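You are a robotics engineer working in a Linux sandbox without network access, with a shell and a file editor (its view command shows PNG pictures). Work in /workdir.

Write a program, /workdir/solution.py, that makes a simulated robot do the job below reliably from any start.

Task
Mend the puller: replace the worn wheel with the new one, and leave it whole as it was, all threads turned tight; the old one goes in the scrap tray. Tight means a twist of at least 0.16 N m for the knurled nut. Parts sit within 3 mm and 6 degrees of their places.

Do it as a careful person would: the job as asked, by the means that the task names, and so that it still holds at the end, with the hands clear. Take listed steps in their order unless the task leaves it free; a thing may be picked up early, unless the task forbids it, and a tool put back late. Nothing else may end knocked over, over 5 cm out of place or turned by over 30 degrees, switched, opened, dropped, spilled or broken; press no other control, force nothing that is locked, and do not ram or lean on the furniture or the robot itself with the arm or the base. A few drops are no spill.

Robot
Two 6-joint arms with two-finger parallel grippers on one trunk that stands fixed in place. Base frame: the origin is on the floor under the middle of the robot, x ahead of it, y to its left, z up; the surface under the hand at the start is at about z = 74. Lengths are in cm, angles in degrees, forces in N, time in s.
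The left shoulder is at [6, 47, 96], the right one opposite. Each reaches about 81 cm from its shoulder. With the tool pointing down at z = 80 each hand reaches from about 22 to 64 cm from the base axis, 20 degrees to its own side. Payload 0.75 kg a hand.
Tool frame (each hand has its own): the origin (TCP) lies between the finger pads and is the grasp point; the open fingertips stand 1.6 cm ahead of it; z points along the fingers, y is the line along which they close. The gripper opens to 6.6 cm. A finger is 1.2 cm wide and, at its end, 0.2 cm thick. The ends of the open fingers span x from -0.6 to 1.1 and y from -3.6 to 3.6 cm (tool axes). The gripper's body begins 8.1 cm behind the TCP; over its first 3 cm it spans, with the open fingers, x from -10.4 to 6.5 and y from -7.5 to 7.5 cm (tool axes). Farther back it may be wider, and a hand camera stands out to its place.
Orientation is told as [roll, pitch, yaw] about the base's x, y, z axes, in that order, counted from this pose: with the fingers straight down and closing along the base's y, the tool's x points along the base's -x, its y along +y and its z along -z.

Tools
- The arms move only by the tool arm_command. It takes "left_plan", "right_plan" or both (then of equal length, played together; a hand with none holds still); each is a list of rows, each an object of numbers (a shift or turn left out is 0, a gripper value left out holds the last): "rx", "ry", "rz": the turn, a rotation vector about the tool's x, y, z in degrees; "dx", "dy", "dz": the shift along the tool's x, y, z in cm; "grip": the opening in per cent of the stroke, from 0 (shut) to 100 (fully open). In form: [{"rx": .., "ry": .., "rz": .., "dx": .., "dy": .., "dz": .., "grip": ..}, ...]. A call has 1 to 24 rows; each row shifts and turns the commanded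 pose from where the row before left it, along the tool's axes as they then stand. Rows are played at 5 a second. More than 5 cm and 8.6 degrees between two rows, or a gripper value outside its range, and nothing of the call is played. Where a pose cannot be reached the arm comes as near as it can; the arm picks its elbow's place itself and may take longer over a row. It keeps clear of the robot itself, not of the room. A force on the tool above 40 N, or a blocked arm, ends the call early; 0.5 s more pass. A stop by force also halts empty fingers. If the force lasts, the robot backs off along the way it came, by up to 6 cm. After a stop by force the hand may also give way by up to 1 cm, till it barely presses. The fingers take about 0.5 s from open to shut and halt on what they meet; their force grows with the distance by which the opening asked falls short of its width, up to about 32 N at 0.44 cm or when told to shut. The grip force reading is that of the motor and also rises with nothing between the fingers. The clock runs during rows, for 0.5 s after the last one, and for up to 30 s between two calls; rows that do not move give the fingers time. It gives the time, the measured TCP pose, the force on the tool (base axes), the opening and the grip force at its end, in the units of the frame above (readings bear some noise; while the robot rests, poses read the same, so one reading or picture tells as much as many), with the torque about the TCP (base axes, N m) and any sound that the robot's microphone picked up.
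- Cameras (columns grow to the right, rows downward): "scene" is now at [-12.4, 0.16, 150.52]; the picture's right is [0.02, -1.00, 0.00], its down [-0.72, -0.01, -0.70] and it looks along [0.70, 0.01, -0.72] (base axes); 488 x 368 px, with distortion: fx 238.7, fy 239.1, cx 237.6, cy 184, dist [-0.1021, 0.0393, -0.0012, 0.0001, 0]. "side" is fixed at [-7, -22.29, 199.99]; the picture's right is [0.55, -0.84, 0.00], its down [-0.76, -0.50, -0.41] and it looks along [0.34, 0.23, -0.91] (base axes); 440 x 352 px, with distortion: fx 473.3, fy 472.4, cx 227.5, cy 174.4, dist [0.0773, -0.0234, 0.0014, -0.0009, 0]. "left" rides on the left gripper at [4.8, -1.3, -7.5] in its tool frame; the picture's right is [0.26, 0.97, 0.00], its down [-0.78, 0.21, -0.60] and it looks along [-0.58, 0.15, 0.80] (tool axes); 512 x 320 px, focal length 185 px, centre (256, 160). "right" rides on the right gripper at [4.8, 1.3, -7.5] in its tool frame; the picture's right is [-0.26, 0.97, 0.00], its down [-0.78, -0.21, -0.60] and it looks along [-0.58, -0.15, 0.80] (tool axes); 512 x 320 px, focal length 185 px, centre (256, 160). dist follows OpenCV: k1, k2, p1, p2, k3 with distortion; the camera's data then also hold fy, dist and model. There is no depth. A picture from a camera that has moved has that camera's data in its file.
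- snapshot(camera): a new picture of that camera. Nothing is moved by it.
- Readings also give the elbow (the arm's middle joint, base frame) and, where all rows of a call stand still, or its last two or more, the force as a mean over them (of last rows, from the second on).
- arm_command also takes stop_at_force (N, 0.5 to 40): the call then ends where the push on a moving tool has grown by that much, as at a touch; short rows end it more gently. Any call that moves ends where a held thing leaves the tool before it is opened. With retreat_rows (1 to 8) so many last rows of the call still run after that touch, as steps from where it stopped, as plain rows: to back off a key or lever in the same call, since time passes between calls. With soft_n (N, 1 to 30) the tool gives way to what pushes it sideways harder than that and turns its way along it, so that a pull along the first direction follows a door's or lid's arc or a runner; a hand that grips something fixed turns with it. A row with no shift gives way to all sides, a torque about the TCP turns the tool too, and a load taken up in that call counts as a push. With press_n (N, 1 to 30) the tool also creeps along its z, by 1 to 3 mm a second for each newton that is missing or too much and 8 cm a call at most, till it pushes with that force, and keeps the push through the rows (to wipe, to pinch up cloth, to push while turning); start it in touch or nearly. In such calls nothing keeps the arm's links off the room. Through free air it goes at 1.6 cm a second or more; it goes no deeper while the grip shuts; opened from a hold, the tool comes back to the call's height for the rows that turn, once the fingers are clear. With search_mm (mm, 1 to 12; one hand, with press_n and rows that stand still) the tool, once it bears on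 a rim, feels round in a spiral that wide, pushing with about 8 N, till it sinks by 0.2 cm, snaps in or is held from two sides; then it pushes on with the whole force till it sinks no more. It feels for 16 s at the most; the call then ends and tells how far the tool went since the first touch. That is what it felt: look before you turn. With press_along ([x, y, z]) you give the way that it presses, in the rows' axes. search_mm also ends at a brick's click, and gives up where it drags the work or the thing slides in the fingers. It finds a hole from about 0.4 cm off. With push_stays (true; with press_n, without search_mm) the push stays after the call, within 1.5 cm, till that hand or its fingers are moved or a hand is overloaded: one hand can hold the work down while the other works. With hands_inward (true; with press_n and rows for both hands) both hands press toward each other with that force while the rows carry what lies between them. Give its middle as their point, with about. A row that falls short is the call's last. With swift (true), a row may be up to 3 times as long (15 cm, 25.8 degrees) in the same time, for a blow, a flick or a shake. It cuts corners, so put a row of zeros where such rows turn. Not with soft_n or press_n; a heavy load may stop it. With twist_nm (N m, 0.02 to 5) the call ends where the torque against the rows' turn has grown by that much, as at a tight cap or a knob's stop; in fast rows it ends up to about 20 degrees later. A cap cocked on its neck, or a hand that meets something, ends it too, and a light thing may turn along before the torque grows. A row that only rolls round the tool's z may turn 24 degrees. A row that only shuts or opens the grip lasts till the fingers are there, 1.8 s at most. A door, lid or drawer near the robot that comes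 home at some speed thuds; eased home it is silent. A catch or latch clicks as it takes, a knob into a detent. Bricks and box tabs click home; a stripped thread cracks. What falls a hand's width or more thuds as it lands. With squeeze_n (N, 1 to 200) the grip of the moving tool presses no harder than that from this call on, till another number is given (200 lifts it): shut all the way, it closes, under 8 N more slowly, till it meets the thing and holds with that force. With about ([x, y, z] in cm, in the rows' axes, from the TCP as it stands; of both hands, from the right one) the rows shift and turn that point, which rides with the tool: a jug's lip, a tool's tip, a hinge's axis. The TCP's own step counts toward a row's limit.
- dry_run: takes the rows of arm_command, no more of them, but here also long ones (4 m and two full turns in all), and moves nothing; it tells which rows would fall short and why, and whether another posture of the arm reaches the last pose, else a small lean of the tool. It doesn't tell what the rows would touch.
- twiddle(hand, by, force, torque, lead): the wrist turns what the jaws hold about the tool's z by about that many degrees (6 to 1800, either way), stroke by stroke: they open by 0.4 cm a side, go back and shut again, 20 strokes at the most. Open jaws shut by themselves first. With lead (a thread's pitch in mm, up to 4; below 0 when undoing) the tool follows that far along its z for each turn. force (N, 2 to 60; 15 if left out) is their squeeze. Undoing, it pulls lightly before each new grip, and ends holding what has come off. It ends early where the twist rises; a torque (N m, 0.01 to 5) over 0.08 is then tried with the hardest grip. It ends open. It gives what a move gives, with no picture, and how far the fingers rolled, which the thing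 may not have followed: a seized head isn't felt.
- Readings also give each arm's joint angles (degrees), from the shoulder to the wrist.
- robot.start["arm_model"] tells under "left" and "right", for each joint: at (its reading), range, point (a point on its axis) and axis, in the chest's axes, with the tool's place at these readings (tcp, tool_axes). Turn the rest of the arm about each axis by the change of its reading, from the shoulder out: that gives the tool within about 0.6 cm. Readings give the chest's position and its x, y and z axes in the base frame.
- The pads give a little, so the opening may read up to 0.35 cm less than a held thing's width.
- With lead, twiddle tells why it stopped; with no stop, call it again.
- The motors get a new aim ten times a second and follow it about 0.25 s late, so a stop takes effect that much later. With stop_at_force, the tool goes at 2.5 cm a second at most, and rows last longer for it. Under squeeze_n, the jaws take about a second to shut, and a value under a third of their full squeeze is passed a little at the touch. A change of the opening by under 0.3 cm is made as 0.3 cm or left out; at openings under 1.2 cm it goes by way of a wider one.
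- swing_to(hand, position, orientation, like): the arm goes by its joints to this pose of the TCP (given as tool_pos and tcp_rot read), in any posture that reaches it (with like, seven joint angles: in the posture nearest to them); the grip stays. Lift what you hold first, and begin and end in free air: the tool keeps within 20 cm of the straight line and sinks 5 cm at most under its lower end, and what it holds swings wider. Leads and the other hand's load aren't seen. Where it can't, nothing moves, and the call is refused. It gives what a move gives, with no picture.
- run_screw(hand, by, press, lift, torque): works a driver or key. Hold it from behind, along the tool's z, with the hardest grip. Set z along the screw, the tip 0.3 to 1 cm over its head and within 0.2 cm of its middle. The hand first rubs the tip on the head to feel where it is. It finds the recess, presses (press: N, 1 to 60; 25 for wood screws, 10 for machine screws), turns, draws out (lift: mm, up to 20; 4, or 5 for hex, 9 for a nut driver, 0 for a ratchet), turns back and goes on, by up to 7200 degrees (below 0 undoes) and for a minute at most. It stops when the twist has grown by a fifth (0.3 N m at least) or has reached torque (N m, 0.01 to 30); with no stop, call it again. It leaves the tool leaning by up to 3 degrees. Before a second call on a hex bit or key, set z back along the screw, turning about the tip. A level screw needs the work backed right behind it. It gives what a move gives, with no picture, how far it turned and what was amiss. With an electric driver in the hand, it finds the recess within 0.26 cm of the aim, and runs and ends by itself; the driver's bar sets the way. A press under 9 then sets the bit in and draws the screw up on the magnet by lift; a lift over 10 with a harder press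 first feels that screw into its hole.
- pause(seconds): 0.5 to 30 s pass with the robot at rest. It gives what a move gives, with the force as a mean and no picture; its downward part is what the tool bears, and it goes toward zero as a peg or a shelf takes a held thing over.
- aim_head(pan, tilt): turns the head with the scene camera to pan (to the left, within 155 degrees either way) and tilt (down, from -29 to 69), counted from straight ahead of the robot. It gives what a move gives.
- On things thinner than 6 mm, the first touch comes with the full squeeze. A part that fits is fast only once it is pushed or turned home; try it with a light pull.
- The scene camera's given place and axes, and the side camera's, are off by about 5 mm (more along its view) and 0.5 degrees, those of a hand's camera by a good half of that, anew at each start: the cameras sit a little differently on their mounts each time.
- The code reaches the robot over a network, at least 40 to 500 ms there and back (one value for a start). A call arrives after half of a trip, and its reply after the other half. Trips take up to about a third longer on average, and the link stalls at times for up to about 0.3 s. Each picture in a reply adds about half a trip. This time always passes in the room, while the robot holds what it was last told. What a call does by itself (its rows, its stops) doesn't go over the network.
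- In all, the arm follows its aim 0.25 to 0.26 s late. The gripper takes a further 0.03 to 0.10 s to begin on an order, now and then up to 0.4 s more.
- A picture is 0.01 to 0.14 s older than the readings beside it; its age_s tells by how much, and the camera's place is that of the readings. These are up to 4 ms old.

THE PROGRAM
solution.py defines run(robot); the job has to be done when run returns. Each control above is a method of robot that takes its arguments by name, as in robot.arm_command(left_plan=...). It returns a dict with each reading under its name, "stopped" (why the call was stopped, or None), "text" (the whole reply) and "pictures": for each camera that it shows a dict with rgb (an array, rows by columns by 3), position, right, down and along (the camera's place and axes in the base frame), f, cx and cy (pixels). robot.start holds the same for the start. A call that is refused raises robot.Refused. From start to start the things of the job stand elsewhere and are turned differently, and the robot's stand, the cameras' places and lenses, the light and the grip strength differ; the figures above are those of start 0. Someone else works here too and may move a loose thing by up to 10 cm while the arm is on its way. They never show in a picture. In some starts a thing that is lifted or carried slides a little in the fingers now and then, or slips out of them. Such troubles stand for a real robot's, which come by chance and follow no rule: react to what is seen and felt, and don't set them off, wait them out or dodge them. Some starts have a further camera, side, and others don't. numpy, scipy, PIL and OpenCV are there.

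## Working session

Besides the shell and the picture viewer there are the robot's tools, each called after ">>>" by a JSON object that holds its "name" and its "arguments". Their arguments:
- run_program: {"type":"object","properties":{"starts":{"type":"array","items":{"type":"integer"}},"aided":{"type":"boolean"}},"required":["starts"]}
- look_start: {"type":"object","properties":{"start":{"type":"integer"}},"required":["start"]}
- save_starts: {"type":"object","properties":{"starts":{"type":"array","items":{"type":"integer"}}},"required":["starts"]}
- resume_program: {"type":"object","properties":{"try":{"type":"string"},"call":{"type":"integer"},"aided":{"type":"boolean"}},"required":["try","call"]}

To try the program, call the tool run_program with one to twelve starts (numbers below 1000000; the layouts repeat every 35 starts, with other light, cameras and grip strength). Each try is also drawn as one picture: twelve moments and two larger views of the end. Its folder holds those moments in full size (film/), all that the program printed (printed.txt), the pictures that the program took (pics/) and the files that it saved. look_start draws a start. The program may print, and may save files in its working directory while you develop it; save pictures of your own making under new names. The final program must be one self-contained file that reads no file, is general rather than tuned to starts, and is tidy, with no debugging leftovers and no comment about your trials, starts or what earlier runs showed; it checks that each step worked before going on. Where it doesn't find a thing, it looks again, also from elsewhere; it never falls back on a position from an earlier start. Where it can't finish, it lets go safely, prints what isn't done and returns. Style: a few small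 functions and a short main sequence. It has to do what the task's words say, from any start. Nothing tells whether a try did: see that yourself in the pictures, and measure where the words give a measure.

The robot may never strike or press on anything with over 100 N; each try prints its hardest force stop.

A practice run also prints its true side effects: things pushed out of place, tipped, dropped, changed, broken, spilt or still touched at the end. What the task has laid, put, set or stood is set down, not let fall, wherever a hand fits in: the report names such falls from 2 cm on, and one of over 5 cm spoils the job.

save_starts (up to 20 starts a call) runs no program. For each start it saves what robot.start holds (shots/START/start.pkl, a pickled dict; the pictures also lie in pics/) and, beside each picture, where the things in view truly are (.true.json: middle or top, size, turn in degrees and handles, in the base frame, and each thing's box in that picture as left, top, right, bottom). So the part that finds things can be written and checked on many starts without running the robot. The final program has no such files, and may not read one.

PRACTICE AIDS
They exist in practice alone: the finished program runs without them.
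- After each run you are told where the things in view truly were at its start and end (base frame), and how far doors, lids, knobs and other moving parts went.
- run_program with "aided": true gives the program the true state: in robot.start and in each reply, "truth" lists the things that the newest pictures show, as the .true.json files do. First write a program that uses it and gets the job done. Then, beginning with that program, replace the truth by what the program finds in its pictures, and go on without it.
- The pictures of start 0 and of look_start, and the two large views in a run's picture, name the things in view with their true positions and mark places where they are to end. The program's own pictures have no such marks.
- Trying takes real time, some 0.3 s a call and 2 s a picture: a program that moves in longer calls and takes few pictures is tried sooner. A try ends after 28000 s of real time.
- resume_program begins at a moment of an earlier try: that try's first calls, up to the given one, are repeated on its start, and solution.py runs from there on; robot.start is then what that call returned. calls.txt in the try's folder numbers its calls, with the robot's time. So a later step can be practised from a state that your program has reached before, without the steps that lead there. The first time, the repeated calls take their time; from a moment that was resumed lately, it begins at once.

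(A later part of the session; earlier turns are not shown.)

```bash
cd /workdir && sed -n 330,800p solution.py
```

```text
# ---------------------------------------------------------------- fitting edge models to pictures

def traced(picture, T, edges):
    uv = picture.project(apply(T, edges[:, :3]))
    along = picture.project(apply(T, edges[:, :3] + 0.01 * edges[:, 3:6])) - uv
    along /= np.maximum(norm(along, axis=1), 1e-9)[:, None]
    return uv, along, np.c_[along[:, 1], -along[:, 0]]


def contrast(gradient, changes):
    size = norm(changes, axis=-1)
    signed = (gradient * changes).sum(-1) / np.maximum(size, 1)
    return np.where(size > 0, np.maximum(signed, 0), norm(gradient, axis=-1))


def coarse_offsets(picture, T, edges, reach):
    """How far each edge has to go when the whole model is shifted and scaled onto the picture."""
    uv, _, across = traced(picture, T, edges)
    soft, best = cv2.GaussianBlur(picture.rgb, (0, 0), 1.5), (-1, uv)
    for scale in (0.92, 0.96, 1.0, 1.04, 1.08):
        at = uv.mean(0) + scale * (uv - uv.mean(0)) + grid(0, reach, 1.5)[..., :2].reshape(-1, 1, 2)
        gradient = (picture.sample(soft, at + 1.5 * across) - picture.sample(soft, at - 1.5 * across)) / 3
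        score = (np.sqrt(np.minimum(contrast(gradient, edges[:, 6:]), 15)) * picture.shows(at)).sum(1)
        if score.max() > best[0]:
            best = score.max(), at[score.argmax()]
    return ((best[1] - uv) * across).sum(1), 0.3 * picture.shows(best[1])


def fine_offsets(picture, T, edges, reach):
    """How far each edge lies from the nearest strong edge of the picture, and the weight of that."""
    uv, along, across = traced(picture, T, edges)
    steps = np.arange(-reach - 1.5, reach + 1.6, 0.5)
    at = uv[:, None] + across[:, None] * steps[:, None]
    profile = sum(picture.sample(picture.rgb, at + k * along[:, None]) for k in (-1, 0, 1)) / 3
    g = contrast(2 * ndimage.gaussian_filter1d(profile, 1.3, axis=1, order=1), edges[:, None, 6:])
    peak = (g[:, 1:-1] >= g[:, :-2]) & (g[:, 1:-1] > g[:, 2:]) & (abs(steps[1:-1]) <= reach)
    i, k = np.arange(len(g)), np.argmax(peak * g[:, 1:-1] * np.exp(-0.5 * (steps[1:-1] / reach) ** 2), axis=1)
    a, b, c = g[i, k], g[i, k + 1], g[i, k + 2]
    offset = np.clip(steps[k + 1] + 0.25 * (a - c) / np.minimum(a - 2 * b + c, -1e-6), -reach - 1, reach + 1)
    return offset, np.clip((b - 3) / 10, 0, 1) * peak[i, k] * picture.shows(uv)


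def fit(picture, placed, model, doubt, search=0, x=0):
    """Find the correction x, of covariance doubt, with which placed(x) lays the model's edges on the picture.

    Gives x, its new covariance and the share of the edges in view that were met.
    """
    x, hold = x + np.zeros(len(doubt)), inv(doubt)
    for reach in [0] * bool(search) + [5, 3.5, 2.5, 1.5, 1.5]:
        T = placed(x)
        edges = model(inv(T)[:3, 3])
        if len(edges) < 20:
            return x, doubt, 0.0
        uv, _, across = traced(picture, T, edges)
        offset, weight = fine_offsets(picture, T, edges, reach) if reach else coarse_offsets(picture, T, edges, search)
        moved = np.array([picture.project(apply(placed(x + 0.01 * e), edges[:, :3])) for e in np.eye(len(x))])
        J, step = ((moved - uv) * across).sum(-1).T / 0.01, np.zeros(len(x))
        for _ in range(5):
            miss = offset - J @ step
            w = weight / (1 + (miss / (0.35 * (reach or 100))) ** 2) ** 2 / 0.8 ** 2
            H = J.T @ (J * w[:, None]) + hold
            step = np.linalg.solve(H, J.T @ (w * offset) - hold @ x)
        x = x + step
    return x, inv(H), ((weight > 0.2) & (abs(miss) < 1)).sum() / max(picture.shows(uv).sum(), min(0.5 * len(uv), 70))


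def fit_puller(picture, placed, stack, doubt, search):
    """As fit, for the puller; where that fits poorly, it begins again with the plate alone, from other guesses."""
    def whole(eye):
        return puller_edges(stack, eye)

    def plate(eye):
        edges = whole(eye)
        return edges[edges[:, 2] < 0.9]
    best = fit(picture, placed, whole, doubt, search)
    for guess in np.linspace(0, 1.2, 8)[:, None] * np.random.default_rng(0).multivariate_normal(0 * doubt[0], doubt, 8):
        if best[2] > 0.82:
            break
        x, _, _ = fit(picture, placed, plate, doubt, search + 8, guess)
        best = max(best, *(fit(picture, placed, whole, doubt, reach, x) for reach in (0, 8)), key=lambda f: f[2])
    return best


def fit_part(picture, name, pose, spreads, reach):
    """A part's pose in a picture, from a guess that is off by about these spreads, and the share of edges met."""
    def placed(x):
        return inv(picture.pose) @ nudged(pose, x) @ np.diag([1 + x[6] / 100] * 2 + [1, 1])
    doubt = np.diag(np.square([*spreads, 0.01, 1.5]))
    search = reach * picture.focus[0] / norm(way(picture.pose, pose)[:3])
    x, _, share = fit(picture, placed, lambda eye: part_edges(name, eye), doubt, search)
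    return nudged(pose, x), share


def fit_resting(picture, name, pose):
    """As fit_part, for a part that rests on its side or on a face, flat or propped up on something."""
    if abs(pose[2, 2]) < 0.5:
        return fit_part(picture, name, pose, (0.1, 0.5, 0.5, 10, 0.5), 1.3)
    flat, share = fit_part(picture, name, pose, (0.5, 0.5, 0.1, 0.5, 0.5), 1.3)
    propped, better = fit_part(picture, name, raised(pose, 0.3), (0.5, 0.5, 0.3, 12, 12), 1.3)
    return (propped, better - 0.1) if better - 0.1 > share else (flat, share)


# ---------------------------------------------------------------- an arm

class Arm:
    """An arm whose true pose is its read pose plus errors (joint offsets, a shift) learnt from its camera."""

    PLAY = np.array([0.12, 0.52, 0.36, 0.12, 0.18, 0.12])
    DOUBT = np.diag(np.square([1.5, 1, 1.5, 2, 2, 4, 1.5, 1.5, 0.7]))

    def __init__(self, robot, side):
        self.robot, self.side, self.sign = robot, side, 1 if side == 'left' else -1
        model = robot.start['arm_model'][side]
        chest = frame(robot.start['chest position'], np.array(robot.start['chest axes']).T)
        self.used = [i for i, axis in enumerate(model['axis']) if norm(axis) > 0.5]
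        self.q0 = np.array(model['at'])[self.used]
        self.points = apply(chest, np.array(model['point'])[self.used])
        self.axes = np.array(model['axis'])[self.used] @ chest[:3, :3].T
        self.axes /= norm(self.axes, axis=1)[:, None]
        self.home = chest @ frame(model['tcp'], axes_of(model['tool_axes']))
        s = self.sign
        self.mount = frame((4.83, -1.275 * s, -7.44), axes_of(
            [(0.2598 * s, 0.9657, 0.0029 * s), (-0.7746, 0.2101 * s, -0.5966), (-0.5767, 0.1528 * s, 0.8026)]))
        self.error, self.doubt = np.zeros(9), self.DOUBT
        self.slack, self.calibrated = np.zeros(6), False
        self.held, self.load, self.askew, self.lean, self.troubles = None, None, False, 0, []
        self.note(robot.start)
        self.q_seen = self.q

    @property
    def shoulder(self):
        return self.points[1] + self.error[6:]

    def forward(self, q):
        T, points, axes = np.eye(4), [], []
        for point, axis, R in zip(self.points, self.axes, turn(self.axes * (q - self.q0)[:, None])):
            points.append(apply(T, point))
            axes.append(T[:3, :3] @ axis)
            T = T @ frame(point - R @ point, R)
        T = T @ self.home
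        return T, np.c_[np.radians(np.cross(axes, T[:3, 3] - np.array(points))), axes].T

    def solve(self, goal, q):
        for _ in range(20):
            T, J = self.forward(q)
            miss = way(T, goal)
            if abs(miss).max() < 2e-3:
                break
            q = q + np.clip(np.linalg.solve(J.T @ J + 1e-5 * np.eye(6), J.T @ miss), -10, 10)
        return q

    def note(self, reply):
        def read(what):
            return np.array(reply[f'{self.side}_{what}'])
        self.q = self.solve(frame(read('tool_pos'), tool_axes(read('tcp_rot'))), read('joint angles')[self.used])
        self.width, self.force, self.torque = float(read('width')), read('ft_force'), read('torque')

    def roll_angle(self, q):
        """How far the last joint has turned the hand about the tool's z."""
        return q[5] * np.sign(self.axes[5] @ self.home[:3, 2])

    def pose(self, change=0):
        error = self.error + change
        return frame(error[6:]) @ self.forward(self.q + error[:6])[0]

    def aimed(self, place, lean=0, swing=0):
        """The tool at a place, its fingers leaning away from the shoulder and its camera on the near side."""
        dx, dy = place[:2] - self.shoulder[:2]
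        return frame(place, tool_axes([0, -lean, np.degrees(np.arctan2(dy, dx)) + swing]))

    def span(self, pose):
        return norm(apply(pose, WRIST) - self.shoulder)

    def within_reach(self, pose):
        """The pose, leaned as far as is needed to bring the wrist within the arm's reach."""
        axis = np.cross(apply(pose, WRIST) - pose[:3, 3], self.shoulder - pose[:3, 3])
        poses = (frame(pose[:3, 3], turn(a * axis / norm(axis)) @ pose[:3, :3]) for a in np.arange(0, 40, 0.5))
        return next((T for T in poses if self.span(T) < REACH + 0.2), pose)

    def send(self, rows, **options):
        """Play rows; tells whether all were played."""
        for k in range(0, len(rows), 24):
            reply = self.robot.arm_command(**{self.side + '_plan': rows[k:k + 24]}, **options)
            self.note(reply)
            if self.held and self.width < 2 * SHAPES[self.held].body[2] - 0.8:
                name, self.held = self.held, None
                raise Setback(f'the {name} slipped out of the fingers')
            if reply['stopped'] or 'out of reach' in reply['text']:
                self.slack = np.zeros(6)
                return False
        return True

    def move(self, *goals, step=2.5, allowance=1.0, **options):
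        """Go straight through these poses, aiming each joint beyond its goal by what its friction holds back."""
        start, q, slack, rows = self.pose(), self.q, self.slack, []
        aim = q + slack
        for goal in map(self.within_reach, goals):
            leg = way(start, goal)
            n = int(max(np.ceil(norm(leg[:3]) / step), np.ceil(norm(leg[3:]) / 6), 1))
            for f in np.arange(1, n + 1) / n:
                via = frame(start[:3, 3] + f * leg[:3] - self.error[6:], turn(f * leg[3:]) @ start[:3, :3])
                change = self.solve(via, q + self.error[:6]) - self.error[:6] - q
                q, slack = q + change, np.clip(slack + 10 * self.PLAY * change, -self.PLAY, self.PLAY)
                last, aim = aim, q + self.slack + allowance * (slack - self.slack)
                rows += rows_between(self.forward(last)[0], self.forward(aim)[0])
            start = goal
        before = self.q
        if not self.send(rows + [{'dx': 0.0}], **options):
            return False
        self.slack = np.where(abs(self.q - before) > 0.25, slack, np.clip(aim - self.q, -self.PLAY, self.PLAY))
        return True

    def go(self, *goals, **options):
        if not self.move(*goals, **options):
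            raise Setback(f'the {self.side} arm was held up on its way')

    def settle(self, goal):
        """Go slowly to a pose; while the hand rests too far off it, aim again with less allowance for friction."""
        for allowance in (1, 0.85, 0.5, 0.35, 0.35, 0.35):
            self.go(goal, step=0.5, allowance=allowance)
            if abs(way(self.pose(), goal)[:3]).max() < 0.28:
                break

    def relax(self):
        """Take back most of the allowance for friction, so that the hand does not push at what it grips."""
        before, self.slack = self.slack, 0.3 * self.slack
        self.send(rows_between(self.forward(self.q + before)[0], self.forward(self.q + self.slack)[0]))

    def travel(self, goal):
        """Go to a pose by way of a height that clears the shaft."""
        ends = [raised(T, max(TRAVEL - T[2, 3], 0)) for T in (self.pose(), goal)]
        if abs(self.solve(goal, self.q)[5]) > 170:
            ends.insert(1, rolled(ends[0], -self.roll_angle(self.q)))
        self.go(*ends, goal, step=3.5)

    def rest(self):
        here = self.pose()
        self.go(raised(here, max(TRAVEL - here[2, 3], 0)), self.aimed(here[:3, 3] * (1, 1, 0) + (0, 0, TABLE + 27), 35),
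                self.aimed(np.array([28, 33 * self.sign, TABLE + 36]), 25), step=4)

    def grip(self, opening, squeeze=FIRM):
        self.send([{'grip': min(100 * opening / STROKE, 100.0)}, {'dx': 0.0}], squeeze_n=squeeze)

    def roll_to(self, angle, step=23.0, **options):
        """Turn the hand about its own axis, following the thread; tells whether it got there."""
        by = angle - self.roll_angle(self.q)
        n = int(abs(by) / step) + 1
        return self.send([{'rz': by / n, 'dz': PITCH * by / 360 / n}] * n + [{'dx': 0.0}], **options)

    def push(self, force, rows, roll=0):
        """Creep along the fingers, or back with a force below 0, up to that force."""
        self.send([{'rz': roll / rows}] * rows, press_n=abs(force), press_along=[0, 0, 1 if force > 0 else -1])
        self.slack = np.zeros(6)

    def snapshot(self):
        picture = Picture(self.robot.snapshot(camera=self.side)['pictures'][self.side])
        picture.pose = self.pose() @ self.mount
        return picture

    def look(self):
        """A picture with the fingers and the load masked; measures on the way how the load sits in the hand."""
        picture, hulls = self.snapshot(), finger_hulls(self.width)
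        if self.held:
            kept, share = fit_part(picture, self.held, self.pose() @ self.load, (0.15, 0.15, 0.05, 1, 1), 0.5)
            slid, better = fit_part(picture, self.held, self.pose() @ self.load, (0.4, 0.4, 0.4, 6, 6), 1.2)
            self.askew = max(share, better) < 0.53
            if not self.askew:
                self.load = inv(self.pose()) @ (slid if better > share + 0.035 else kept)
            hulls.append(apply(self.load, outline(self.held, 0.1)))
        for hull in hulls:
            picture.hide(apply(inv(self.mount), hull))
        return picture

    def find_camera(self):
        """Measure from the open fingers' edges how the camera sits on the hand; tells whether that worked."""
        def placed(x):
            return inv(nudged(self.mount, x))
        doubt = np.diag(np.square([0.3, 0.3, 0.4, 0.25, 0.25, 0.25]))
        x, _, share = fit(self.snapshot(), placed, lambda eye: finger_edges(self.width), doubt, 18)
        if share > 0.8:
            self.mount = nudged(self.mount, x)
        return share > 0.8

    def sight(self, bench, search=8):
        """Correct the arm's errors from a picture of the puller; gives the picture, or None if it did not fit."""
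        picture = self.look()
        doubt = self.doubt + np.diag(np.square(np.r_[0.06 + 0.02 * abs(self.q - self.q_seen), [0.04] * 3]))
        x, doubt, share = fit_puller(picture, lambda x: inv(self.pose(x) @ self.mount) @ bench.puller,
                                     dict(zip(bench.stack, SEATS[:4] + [bench.nut_height])), doubt, search)
        if share < 0.64:
            self.doubt = self.doubt + 0.1 * self.DOUBT
            return None
        self.error, self.doubt, self.q_seen = self.error + x, doubt, self.q
        picture.pose = self.pose() @ self.mount
        return picture


# ---------------------------------------------------------------- the bench

class Bench:
    """Where everything is: the puller and its stack, the tray, the loose parts, the free wood and the obstacles."""

    def __init__(self, robot):
        self.robot, self.loose, self.working, self.nut_height = robot, {}, None, SEATS[4]
        self.arms = [Arm(robot, 'left'), Arm(robot, 'right')]
        self.stack = ['worn wheel', 'sleeve', 'wheel', 'pulley', 'nut']
        for picture in self.views():
            if self.survey(picture):
                return
        raise Stuck('the puller, the tray or the new wheel is not to be seen')

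    def snapshot(self):
        return Picture(self.robot.snapshot(camera='scene')['pictures']['scene'])

    def views(self):
        yield self.snapshot()
        for pan, tilt in ((0, 55), (25, 52), (-25, 52)):
            self.robot.aim_head(pan=pan, tilt=tilt)
            yield self.snapshot()

    def survey(self, picture):
        area = grid((45, 0, TABLE), 54, 1)[25:85]
        rough, _ = match(picture, PULLER_SWATCHES, area, range(-90, 91, 15))
        yaws = rotvec(rough)[2] + np.arange(-12, 13, 2)
        rough, score = match(picture, PULLER_SWATCHES, grid(rough[:3, 3], 2, 0.25), yaws)
        x, _, _ = fit(picture, lambda x: inv(picture.pose) @ nudged(rough, x), plate_edges,
                      np.diag(np.square([0.5, 0.5, 0.01, 0.01, 0.01, 5])))
        self.puller = nudged(rough, x)
        self.axis = self.puller[:3, 3]
        self.tray = self.spot_tray(picture, self.axis, 36)
        spare = self.spot_part(picture, 'new wheel', self.axis, 36)
        if score < 0.5 or self.tray is None or spare is None:
            return False
        self.loose['new wheel'] = spare
        near_side = (picture.pose[:3, 3] - self.axis) * (1, 1, 0)
        treads = [self.axis + 2.7 * near_side / norm(near_side) + ring(0.4, SEATS[k] + 1) for k in (0, 2)]
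        if np.argmax(picture.share('brown', np.array(treads))) == 1:
            self.stack[0], self.stack[2] = self.stack[2], self.stack[0]
        self.chart(picture)
        return True

    @staticmethod
    def spot_tray(picture, near, reach):
        rough, _ = match(picture, TRAY_SWATCHES, grid(near, reach, 1), range(0, 90, 15))
        pose, score = match(picture, TRAY_SWATCHES, grid(rough[:3, 3], 2, 0.25), range(0, 90, 5))
        return pose if score > 0.5 else None

    def spot_part(self, picture, name, near, reach, rejected=(), on_side=False):
        """Where a loose part stands, or lies on its side, by its colours; or None."""
        places = grid((*near[:2], TABLE), reach, 0.4).reshape(-1, 3)
        taken = [place for other, place in self.loose.items() if other != name] + [self.axis, *rejected]
        places = places[norm(places[:, None] - taken, axis=2).min(1) > SHAPES[name].body[2] + 0.4]
        pose, score = match(picture, part_swatches(name, on_side), places) if len(places) else (None, 0)
        return pose[:3, 3] if score > 0.35 else None

    def chart(self, picture):
        """Map the free wood; whatever else covers the bench and is not known counts as a tall obstacle."""
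        cells = grid(self.axis, 45, 0.5)
        wood = ndimage.binary_opening(ndimage.binary_closing(picture.has('wood', cells)[0]), iterations=2)
        patches, _ = ndimage.label(wood)
        sizes = np.bincount(patches[wood])
        bench, large = patches == sizes.argmax(), wood & (sizes[patches] > 200)
        for corners in (apply(self.puller, np.vstack([square(7.2, 0), ring(3, TIP + 1)])),
                        apply(self.tray, np.vstack([square(7.2, 0), square(7.2, 3)])),
                        self.loose['new wheel'] + np.vstack([ring(4, 0), ring(4, 2.2)])):
            picture.hide(apply(inv(picture.pose), corners))
        seen = picture.has('wood', cells)[1] & (cells[..., 0] > 24)
        depth, side, _ = apply(inv(self.puller), cells).transpose(2, 0, 1)
        on_top = (depth > depth[bench].min() + 2) & (side > side[large].min() + 3) & (side < side[large].max() - 3)
        other = ndimage.binary_opening(seen & on_top & ~wood, iterations=2)
        inside = 0.5 * ndimage.distance_transform_edt(other)
        self.tall = np.vstack([cells[(inside > a) & (inside <= a + 0.5)][::3] + z * UP for a, z in ((0, 5), (1, 18))])
        room = 0.5 * ndimage.distance_transform_edt(bench)[::3, ::3]
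        self.spots, self.room = cells[::3, ::3][room > 3.4], room[room > 3.4]

    def in_tray(self, place):
        return abs(apply(inv(self.tray), place)[:2]).max() < 4.5

    def ground(self, place):
        """The point of the bench, the tray's floor or the puller's plate that lies under a place."""
        on_plate = abs(apply(inv(self.puller), place)[:2]).max() < 5.5
        return np.r_[place[:2], TABLE + 0.8 * on_plate + TRAY_FLOOR * self.in_tray(place)]

    def seat(self, level):
        return self.axis + SEATS[level] * UP

    def columns(self, but, shaft):
        """The obstacles as upright columns (x, y, top, radius), without one part, and maybe without the shaft."""
        groups = [(self.tall, 0.3), (STAND, 3), (apply(self.puller, square(5.5, 0.8, 8)), 0.5),
                  (apply(self.tray, square(5.8, 3, 10)), 0.3)]
        groups += [([place + 2.4 * UP], SHAPES[name].body[2]) for name, place in self.loose.items() if name != but]
        groups += [([self.axis + (TIP + 0.3) * UP], 2.8)] * shaft
        return np.vstack([np.c_[points, np.full(len(points), radius)] for points, radius in groups])


# ---------------------------------------------------------------- choosing an arm and a grasp

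Plan = namedtuple('Plan', 'cost arm lean swing foot end')


def grasp_pose(arm, foot, lean, swing):
    """The hand round a part that stands on foot, with the fingertips half a centimetre over that."""
    axes, a = arm.aimed(foot, lean, swing)[:3, :3], np.radians(lean)
    return frame(foot + (0.5 + 0.82 * np.cos(a) + 0.6 * abs(np.sin(a))) * UP - axes @ PAD, axes)


def strain(arm, pose, columns):
    """A cost for a pose that stretches the arm, strains its wrist, is near an obstacle or has failed before."""
    if arm.span(pose) > REACH:
        return 1000
    wrist, span = apply(pose, WRIST) - arm.shoulder, arm.span(raised(pose, max(TRAVEL - pose[2, 3], 0)))
    pitch = np.arcsin(wrist[2] / norm(wrist)) - np.arccos(norm(wrist) / 60.6)
    forearm = np.r_[np.cos(pitch) * wrist[:2] / norm(wrist[:2]), np.sin(pitch)]
    hinge = np.cross(forearm, pose[:3, 2])
    bend, roll = np.degrees(np.arccos([forearm @ pose[:3, 2], hinge @ pose[:3, 1] / (norm(hinge) + 1e-9)]))
    posture = 0.4 * max(span - 56, 0) ** 2 + 0.03 * max(35 - bend, 0) ** 2 + 0.03 * max(roll - 125, 0) ** 2
    balls = np.vstack([np.c_[apply(pose, HAND[:, :3]), HAND[:, 3]], np.r_[arm.shoulder + wrist - 9 * forearm, 5.5]])
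    aside = np.maximum(norm(balls[:, None, :2] - columns[:, :2], axis=2) - columns[:, 3], 0)
    gaps = np.hypot(aside, np.maximum(balls[:, None, 2] - columns[:, 2], 0)).min(1) - balls[:, 3]
    crowding = (2 * np.maximum(np.minimum(0.7 * balls[:, 3], 2.5) - gaps, 0) ** 2 + 30 * np.maximum(-gaps, 0)).sum()
    failures = sum(norm(way(T, pose)[:3]) < 15 and norm(way(T, pose)[3:]) < 20 for T in arm.troubles)
    return posture + crowding + 3 * failures ** 3


def best_grasp(arm, bench, name, feet, lean):
    """The cheapest (cost, swing, foot, pose) for a part at one of these feet, which come with costs of their own."""
    on_shaft = norm(feet[0][0][:2] - bench.axis[:2]) < 1
    columns, options = bench.columns(name, not on_shaft), []
    for foot, extra in feet:
        for swing in range(-90, 91, 15) if len(feet) == 1 else (-40, 0, 40):
            pose = grasp_pose(arm, foot, lean, swing)
            palm_on_tip = on_shaft and apply(inv(pose), bench.axis + TIP * UP)[2] < -7.1
            cost = extra + strain(arm, pose, columns) + (swing / 45) ** 2 + 1000 * palm_on_tip
            options.append((cost, swing, foot, pose))
    return min(options, key=lambda option: option[0])


def nut_hand(bench):
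    """The nut is turned by the nearer arm, with the least lean that its reach allows."""
    arm, foot = bench.arms[int(bench.axis[1] < 0)], bench.axis + THREAD_START * UP
    return arm, next((lean for lean in range(15) if arm.span(grasp_pose(arm, foot, lean, 0)) < REACH), 15)


def plan(bench, name, source, targets, hands, limit=500):
    """The (arm, lean) that serves best at both ends of a part's way; None if none takes it up under the limit."""
    plans = []
    for arm, lean in hands:
        cost, swing = best_grasp(arm, bench, name, [(source, 0)], lean)[:2] if source is not None else (0, 0)
        if cost < limit:
            more, _, foot, end = best_grasp(arm, bench, name, targets, lean)
            cost += more + 3 * (arm is not bench.working) + (lean / 20) ** 2
            plans.append(Plan(cost, arm, lean, swing, foot, end))
    return min((option for option in plans if option.cost < 500), key=lambda option: option.cost, default=None)


def parking(bench, name):
    """Free spots on the bench, each with a cost: near the puller, with wood all round, apart from other parts."""
    others = [place for other, place in bench.loose.items() if other != name] + [bench.axis]
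    apart = norm(bench.spots[:, None] - others, axis=2).min(1)
    away = norm(bench.spots - bench.axis, axis=1)
    cost = 0.2 * away + 1.5 * np.maximum(5.5 - bench.room, 0) ** 2 + np.maximum(9 - apart, 0) ** 2
    if name == 'nut':
        cost += np.maximum(norm((bench.spots - nut_hand(bench)[0].shoulder)[:, :2], axis=1) - 52, 0) ** 2
    good = np.flatnonzero((apart > 6) & (away < 27))
    if len(good) < 2:
        raise Stuck(f'there is no room to lay the {name} down')
    return [(bench.spots[k], cost[k]) for k in good[np.argsort(cost[good])][:100:2]]


# ---------------------------------------------------------------- handling
```

```bash
cd /workdir && sed -n 800,1310p solution.py
```

```text
# ---------------------------------------------------------------- handling

def viewpoints(arm, place):
    """Poses from which the hand's camera sees a place from several sides."""
    lean = np.clip(3 * (norm((place - arm.shoulder)[:2]) - 57), 12, 35)
    for more, swing in ((0, 0), (3, 35), (3, -35), (8, 15), (8, -15), (15, 0)):
        yield arm.aimed(place + 8 * UP, lean + more, swing) @ frame((3, 0, -15.5))


def call_up(arm, bench):
    """Make this the working arm; the first time, it finds its camera and its errors from views of the puller."""
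    if bench.working is not arm:
        (bench.working or bench.arms[arm.sign > 0]).rest()
        bench.working = arm
    if arm.calibrated:
        return
    camera_found, views = False, 0
    for tries, pose in enumerate(viewpoints(arm, bench.axis)):
        arm.travel(pose)
        camera_found = camera_found or arm.find_camera()
        views += bool((camera_found or tries > 2) and arm.sight(bench, 14 if views else 33))
        if views == 3:
            break
    if not views:
        raise Stuck(f'the {arm.side} hand does not see the puller')
    arm.calibrated = True


def stand_off(pose):
    """The hand drawn back along its fingers till it clears the shaft."""
    return backed(pose, np.clip((TRAVEL - 2 - pose[2, 3]) / -pose[2, 2], 3, 16))


def carrying(arm, foot, planned):
    """The hand's pose, near the planned one, that holds the load upright on this foot."""
    axes = planned[:3, :3] @ arm.load[:3, :3]
    return frame(foot, turn(np.degrees(np.cross(axes[:, 2], UP))) @ axes) @ inv(arm.load)


def height_on_shaft(picture, bench, name, seat, above=0.0, least=0.5):
    """How high the foot of a part on the shaft is, or None if the picture does not show it on or over its seat."""
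    pose, share = fit_part(picture, name, frame(bench.axis + (seat + above) * UP), (0.06, 0.06, 0.5, 1, 1), 0.7)
    return pose[2, 3] - TABLE if share > least and pose[2, 3] - TABLE > seat - 0.45 else None


def check_seated(arm, bench):
    """Draw the open hand back and see that the stack's top part sits in its place."""
    name, seat = bench.stack[-1], SEATS[len(bench.stack) - 1]
    arm.go(stand_off(arm.pose()), stand_off(arm.pose()) @ frame((2.5, 0, 0)), step=1.5)
    picture = arm.sight(bench)
    height = picture and height_on_shaft(picture, bench, name, seat)
    if not height or height > seat + 0.45:
        raise Setback(f'the {name} is not seen in its place')


def locate(arm, bench, name, reach):
    """Find a loose part with the hand's camera near where it was last seen."""
    picture, rejected = arm.look(), []
    for within in (2, reach, reach, reach):
        rough = bench.spot_part(picture, name, bench.loose[name], within, rejected)
        if rough is not None:
            pose, share = fit_resting(picture, name, frame(bench.ground(rough)))
            if share > (0.55 if within == 2 else 0.65):
                bench.loose[name] = bench.ground(pose[:3, 3])
                return True
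            rejected += [rough] * (within > 2)
    return False


def close_on(arm, name, pose, squeeze=FIRM):
    arm.grip(0, squeeze)
    if abs(arm.width + 0.1 - 2 * SHAPES[name].body[2]) > 0.35:
        raise Setback(f'the fingers did not close on the {name}')
    arm.held, arm.load, arm.askew = name, inv(arm.pose()) @ pose, False
    arm.load[1, 3] -= middle(name, arm.load)[1]


def let_go(arm):
    arm.held = None
    arm.grip(STROKE)


def reach_stack(arm, bench, grasp):
    arm.travel(stand_off(grasp))
    if not arm.sight(bench):
        raise Setback('the stack does not look as it should')
    arm.go(backed(grasp, 2.5))
    arm.sight(bench, 0)
    arm.go(backed(grasp, 1), step=1)
    arm.settle(grasp)


def slide(arm, bench, planned, z, lag):
    """Move the load along the shaft to a height; if it lags so far, a twist to and fro frees it. Gives its lag."""
    goal = carrying(arm, bench.axis + z * UP, planned)
    arm.go(goal, step=0.6)
    if abs(way(arm.pose(), goal)[2]) > lag:
        arm.go(*(frame(bench.axis, turn(a * UP)) @ frame(-bench.axis) @ arm.pose() for a in (8, -8, 0)))
    return abs(way(arm.pose(), goal)[2])


def take_off(arm, bench, name, lean, swing):
    """Slide the top part off the shaft, held so lightly that it can right itself instead of jamming."""
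    foot = bench.seat(len(bench.stack) - 1)
    grasp = grasp_pose(arm, foot, lean, swing)
    reach_stack(arm, bench, grasp)
    close_on(arm, name, frame(foot), GENTLE)
    if not any(slide(arm, bench, grasp, foot[2] - TABLE + 1.5, 1.0) < 1.0 for _ in range(4)):
        raise Setback(f'the {name} sticks on the shaft')
    bench.stack.pop()
    arm.go(carrying(arm, bench.axis + (TIP + 2) * UP, grasp), step=1.5)
    arm.grip(0)


def seize(arm, bench, name, pose, grasp):
    arm.go(backed(grasp, 1.5), step=1)
    arm.settle(grasp)
    close_on(arm, name, pose)
    del bench.loose[name]
    arm.go(raised(arm.pose(), 3), step=1)


def release(arm, bench):
    """Let the load go where it touches down, and draw the hand back."""
    if arm.force[2] > 10:
        arm.move(raised(arm.pose(), 0.2))
    bench.loose[arm.held] = bench.ground(middle(arm.held, arm.pose() @ arm.load))
    let_go(arm)
    arm.go(backed(arm.pose(), 7), step=1.5)


def pick_up(arm, bench, name, lean, swing):
    def grasp():
        return grasp_pose(arm, bench.loose[name], lean, swing)
    planned = bench.loose[name]
    for go, back, reach in ((arm.travel, 11, 12), (arm.go, 4, 2)):
        go(backed(grasp(), back))
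        if not locate(arm, bench, name, reach) or norm(bench.loose[name] - planned) > 2.5:
            raise Setback(f'the {name} is not where it was')
    seize(arm, bench, name, frame(bench.loose[name]), grasp())


def lay_down(arm, bench, foot, planned):
    name = arm.held
    arm.travel(carrying(arm, foot + 4.5 * UP, planned))
    picture = arm.look()
    if name == 'worn wheel':
        tray = bench.spot_tray(picture, foot, 12)
        if tray is None or norm((tray[:3, 3] - foot)[:2]) > 2.8:
            raise Setback('the tray is not where it was')
    arm.go(carrying(arm, foot + 1.2 * UP, planned), step=1.2)
    arm.move(carrying(arm, foot - 0.15 * UP, planned), step=0.5)
    if (arm.pose() @ arm.load)[2, 3] > foot[2] + 1:
        bench.room[norm(bench.spots - foot, axis=1) < 6] = 0
        raise Setback(f'something lies where the {name} was to go')
    release(arm, bench)
    if not locate(arm, bench, name, 3):
        raise Setback(f'the {name} is not seen where it was laid')


def line_up(arm, bench, planned):
    """Bring the load just over the shaft's tip; gives the hand's pose for any height of the load."""
    def at(z):
        return carrying(arm, bench.axis + z * UP, planned)
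    arm.travel(backed(at(5.5), 12 / -planned[2, 2]) @ frame((2.5, 0, 0)))
    if not arm.sight(bench):
        raise Setback('the stack does not look as it should')
    arm.go(at(TIP + 2.5))
    arm.sight(bench)
    if arm.askew:
        raise Setback(f'the {arm.held} sits askew in the fingers')
    arm.go(at(TIP + 1.3), step=0.6)
    arm.settle(at(TIP + 0.45))
    return at


def put_on(arm, bench, planned):
    name, seat = arm.held, SEATS[len(bench.stack)]
    line_up(arm, bench, planned)
    arm.grip(0, GENTLE - 2)
    for z in [z for z in (12.7, 11.4, 10.4, 9.2) if z > seat + 1.3] + [seat + 1, seat - 0.2]:
        if not any(slide(arm, bench, planned, z, 0.35 + 0.3 * (z < seat)) < 0.7 for _ in range(3)):
            raise Setback(f'the {name} does not slide down the shaft')
    let_go(arm)
    bench.stack.append(name)
    check_seated(arm, bench)


# ---------------------------------------------------------------- the nut

def nut_follows(arm, by):
    """Pull at the held nut while turning it a little; tells whether it comes along.

    A short way may be the fingers sliding on it: only a loose nut then goes back under a push.
    """
    before = arm.pose()
    arm.push(-7, 16, by)
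    after = arm.pose()
    moved = norm(way(before, after)[:3])
    if 0.35 < moved < 1.2:
        arm.push(4, 8)
        return way(after, arm.pose())[2] < -0.25
    return moved >= 1.2


def regrip_nut(arm, bench, lean, height, roll):
    """Open, roll the hand back to this side of its range, and grip the nut again."""
    let_go(arm)
    arm.roll_to(roll)
    arm.settle(rolled(grasp_pose(arm, bench.axis + max(height - 0.15, SEATS[4]) * UP, lean, 0), roll))
    arm.relax()
    close_on(arm, 'nut', frame(bench.axis + height * UP))


def unscrew(arm, bench, lean):
    """Turn the nut off in strokes; ends holding it over the shaft."""
    reach_stack(arm, bench, grasp_pose(arm, bench.axis + bench.nut_height * UP, lean, 0))
    for _ in range(14):
        regrip_nut(arm, bench, lean, bench.nut_height, SWEEP / 2)
        arm.roll_to(15 - SWEEP / 2)
        bench.nut_height = min(bench.nut_height + PITCH * SWEEP / 360, THREAD_START)
        if nut_follows(arm, -15):
            arm.go(raised(arm.pose(), max(TRAVEL - arm.pose()[2, 3], 0.5)), step=1)
            bench.stack.pop()
            arm.roll_to(0)
            return
    let_go(arm)
    raise Stuck('the nut does not come off')


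def start_nut(arm, bench, planned):
    """Press the nut onto the thread and turn it a little; it is let go only once it withstands a pull."""
    at = line_up(arm, bench, planned)
    arm.go(at(THREAD_START + 0.1), step=0.3)
    arm.push(6, 12)
    arm.roll_to(SWEEP / 2 - 15, press_n=5)
    if nut_follows(arm, 15):
        raise Setback('the nut did not catch the thread')
    bench.stack.append('nut')
    bench.nut_height = THREAD_START - PITCH / 2


def twist_tight(arm):
    """Turn on by small steps; tells whether the twist got to its mark."""
    for _ in range(12):
        if arm.roll_angle(arm.q) > 169:
            break
        arm.send([{'rz': 3.0}, {'dx': 0.0}])
        if -arm.torque @ arm.pose()[:3, 2] > TIGHT:
            return True
    return False


def tighten(arm, bench, lean):
    """Turn the nut down in strokes, till it withstands the twist in two grips running.

    A grip that binds can feign that twist, so it takes four while the count of turns says that the nut is not down.
    """
    withstood = 0
    for stroke in range(18):
        regrip_nut(arm, bench, lean, SEATS[4] + 0.25, -SWEEP / 2)
        if stroke == 0:
            arm.push(6, 6)
        if withstood and twist_tight(arm):
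            withstood += 1
        else:
            withstood = int(not arm.roll_to(SWEEP / 2, step=13.7, twist_nm=0.2) and twist_tight(arm))
        bench.nut_height = max(bench.nut_height - PITCH * (arm.roll_angle(arm.q) + SWEEP / 2) / 360, SEATS[4])
        if withstood >= (2 if bench.nut_height < SEATS[4] + 0.2 else 4):
            let_go(arm)
            arm.roll_to(0)
            bench.nut_height = SEATS[4]
            return check_seated(arm, bench)
    let_go(arm)
    raise Stuck('the nut does not get tight')


# ---------------------------------------------------------------- the steps of the job

def hands_for(bench, name):
    """The (arm, lean) with which a part can be handled at the shaft; with no name, all of them."""
    return [nut_hand(bench)] if name == 'nut' else [(arm, lean) for arm in bench.arms for lean in range(0, 41, 10)]


def fetch(bench, name, targets, hands, limit=500):
    """Get a part into a hand, from wherever it is; gives the plan for its way on, or None if there is none."""
    if bench.working and bench.working.held:
        return plan(bench, name, None, targets, [(bench.working, bench.working.lean)])
    stacked = name in bench.stack
    how = plan(bench, name, bench.seat(len(bench.stack) - 1) if stacked else bench.loose[name], targets, hands, limit)
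    if how:
        call_up(how.arm, bench)
        how.arm.lean = how.lean
        if stacked and name == 'nut':
            unscrew(how.arm, bench, how.lean)
        else:
            (take_off if stacked else pick_up)(how.arm, bench, name, how.lean, how.swing)
    return how


def set_aside(bench, name, spots, hands):
    how = fetch(bench, name, spots, hands)
    if how is None:
        raise Stuck(f'the {name} or a place for it is out of reach')
    lay_down(how.arm, bench, how.foot, how.end)


def remove(bench, name):
    """Take a part off the stack: the worn wheel goes in the tray, any other on a free spot of the bench."""
    if name == 'nut' and name in bench.stack:
        call_up(nut_hand(bench)[0], bench)
    if name == 'worn wheel' and not (name in bench.loose and bench.in_tray(bench.loose[name])):
        set_aside(bench, name, [(bench.ground(bench.tray[:3, 3]), 0)], hands_for(bench, name))
    elif name not in bench.loose:
        set_aside(bench, name, parking(bench, name), hands_for(bench, name))


def shift(bench, name, seat):
    """Move a part that lies or is held awkwardly to a spot from where a hand can bring it to its seat."""
    how = plan(bench, name, None, seat, hands_for(bench, name))
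    if how is None:
        raise Stuck(f'the place of the {name} is out of reach')
    spots = [(spot, cost + best_grasp(how.arm, bench, name, [(spot, 0)], how.lean)[0])
             for spot, cost in parking(bench, name)]
    set_aside(bench, name, spots, hands_for(bench, None))


def install(bench, name):
    """Put a part on the stack; the nut is turned tight."""
    arm, lean = nut_hand(bench)
    if name not in bench.stack:
        seat = [(bench.seat(len(bench.stack)), 0)]
        askew = bench.working.held and bench.working.askew
        how = None if askew else fetch(bench, name, seat, hands_for(bench, name), 18)
        if how is None:
            shift(bench, name, seat)
            how = fetch(bench, name, seat, hands_for(bench, name))
        if how is None:
            raise Setback(f'the {name} cannot be brought to the shaft from where it lies')
        (start_nut if name == 'nut' else put_on)(how.arm, bench, how.end)
    elif name == 'nut':
        call_up(arm, bench)
        reach_stack(arm, bench, grasp_pose(arm, bench.axis + bench.nut_height * UP, lean, 0))
    if name == 'nut':
        tighten(arm, bench, lean)


def on_shaft(arm, bench, name):
    """Look at the puller; tells whether this part is on top of its stack."""
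    seat = SEATS[len(bench.stack)]
    for pose in viewpoints(arm, bench.axis):
        arm.travel(pose)
        picture = arm.sight(bench, 14)
        if picture:
            height = None if arm.held else height_on_shaft(picture, bench, name, seat, 0.5 * (name == 'nut'), 0.6)
            if height and name == 'nut':
                bench.nut_height = height
            return height is not None
    raise Stuck('the puller does not look as it should')


def discern(picture, bench, name, near, reach, rejected):
    """The pose of a part that rests in any posture near a place, or None."""
    best, best_share = None, 0.6
    for on_side in (False, True):
        tried = list(rejected)
        while len(tried) < len(rejected) + 3:
            rough = bench.spot_part(picture, name, near, reach, tried, on_side)
            if rough is None:
                break
            tried.append(rough)
            for posture in postures(name, bench.ground(rough), on_side):
                pose, share = fit_resting(picture, name, posture)
                if share - 0.04 * on_side > best_share:
                    best, best_share = pose, share - 0.04 * on_side
    return best


def glance(arm, bench, name, view, near, reach, rejected=()):
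    """The pose of a part as seen from a viewpoint, or None; the hand goes there only if the viewpoint is clear."""
    if strain(arm, view, bench.columns(name, True)) < 40:
        call_up(arm, bench)
        arm.travel(view)
        return discern(arm.look(), bench, name, near, reach, rejected)


def search(bench, name):
    """Look for a loose part round its last place, then all round the puller; gives its pose as seen from close by."""
    for place in [bench.loose[name], *(bench.axis + ring(14, 0, 5))]:
        arm = min(bench.arms, key=lambda arm: norm(arm.shoulder - place) - 15 * (arm is bench.working))
        rejected = []
        for view in list(viewpoints(arm, place))[:3]:
            pose = glance(arm, bench, name, view, place, 18, rejected)
            if pose is not None:
                foot = bench.ground(middle(name, pose))
                how = plan(bench, name, None, [(foot, 0)], hands_for(bench, None))
                pose = how and glance(how.arm, bench, name, backed(how.end, 11), foot, 3)
                if pose is not None:
                    bench.loose[name] = bench.ground(middle(name, pose))
                    return pose
                rejected.append(foot)
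    raise Stuck(f'the {name} is not to be found')


def ways_to_turn(bench, name, pose):
    """The ways to turn a tumbled part towards upright, or else to move it clear, as (cost, arm, grasp, end pose)."""
    foot, columns = middle(name, pose) - 1.2 * UP, bench.columns(name, True)
    foot[2] = max(foot[2], bench.ground(foot)[2])
    for arm in bench.arms:
        for lean, end_lean, extra in ((-35, 45, 0), (45, -35, 0), (10, 10, 80)):
            cost, _, _, end = best_grasp(arm, bench, name, parking(bench, name), end_lean)
            for swing in range(-110, 111, 2):
                grasp = grasp_pose(arm, foot, lean, swing)
                turned = end @ inv(grasp) @ pose
                if abs(grasp[:3, 1] @ pose[:3, 2]) < 0.02 and (name != 'nut' or turned[2, 2] > pose[2, 2] - 0.5):
                    lowered = raised(end, TABLE - apply(turned, outline(name))[:, 2].min())
                    yield cost + extra + strain(arm, grasp, columns) + (swing / 45) ** 2, arm, grasp, lowered


def turn_up(bench, name, pose):
    """Take a tumbled part with the hand leaning one way, and set it down with the hand leaning the other."""
    cost, arm, grasp, end = min(ways_to_turn(bench, name, pose), key=lambda option: option[0])
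    if cost > 200:
        raise Stuck(f'the {name} has fallen over where no hand can right it')
    call_up(arm, bench)
    hold = inv(pose) @ grasp
    for go, back in ((arm.travel, 11), (arm.go, 4)):
        go(backed(pose @ hold, back))
        pose, share = fit_resting(arm.look(), name, pose)
        if share < 0.5:
            raise Setback(f'the {name} is not where it was')
    seize(arm, bench, name, pose, pose @ hold)
    arm.travel(raised(end, 3))
    arm.move(end, step=0.5)
    release(arm, bench)


def recover(bench, name):
    """After a setback: bring the hand clear and find out where the part and the tray are."""
    arm = bench.working
    arm.troubles.append(arm.pose())
    last = bench.ground(arm.pose()[:3, 3])
    if name in bench.stack:
        bench.stack.remove(name)
        arm.held = None
    if arm.held:
        arm.move(raised(arm.pose(), max(TRAVEL - arm.pose()[2, 3], 0)), step=1.5)
        arm.grip(0)
    else:
        let_go(arm)
        arm.move(stand_off(arm.pose()))
    if name not in bench.loose and on_shaft(arm, bench, name):
        bench.stack.append(name)
    elif not arm.held:
        bench.loose.setdefault(name, last)
        for _ in range(5):
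            pose = search(bench, name)
            if pose[2, 2] > 0.8:
                break
            turn_up(bench, name, pose)
    if name == 'worn wheel':
        tray = bench.spot_tray(bench.snapshot(), bench.tray[:3, 3], 14)
        bench.tray = bench.tray if tray is None else tray


def persist(step, name, bench):
    """Do a step; after a setback, take stock and try it again."""
    for attempt in range(7):
        try:
            if attempt:
                recover(bench, name)
            return step(bench, name)
        except Setback as setback:
            print(f'Setback: {setback}.')
    raise Stuck(f'the {name} could not be moved')


def withdraw(bench):
    """Set down whatever is still held and bring the hands clear."""
    arm = bench.working
    try:
        if arm.held:
            arm.move(raised(arm.pose(), max(TRAVEL - arm.pose()[2, 3], 0)), step=1.5)
            set_aside(bench, arm.held, parking(bench, arm.held), [])
        let_go(arm)
        arm.move(stand_off(arm.pose()))
        arm.rest()
    except (Setback, Stuck, bench.robot.Refused) as trouble:
        print(f'The hand could not be brought clear: {trouble}.')


def run(robot):
    try:
        bench = Bench(robot)
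    except Stuck as trouble:
        return print(f'Nothing is done: {trouble}.')
    above = bench.stack[bench.stack.index('worn wheel') + 1:]
    steps = [(remove, name) for name in above[::-1] + ['worn wheel']]
    steps += [(install, name) for name in ['new wheel'] + above]
    try:
        while steps:
            persist(*steps[0], bench)
            del steps[0]
        print('The puller is mended and the worn wheel lies in the scrap tray.')
    except (Stuck, robot.Refused) as trouble:
        print(f'Stopped: {trouble}. Not done:', ', '.join(f'{step.__name__} the {name}' for step, name in steps))
    if bench.working:
        withdraw(bench)
```

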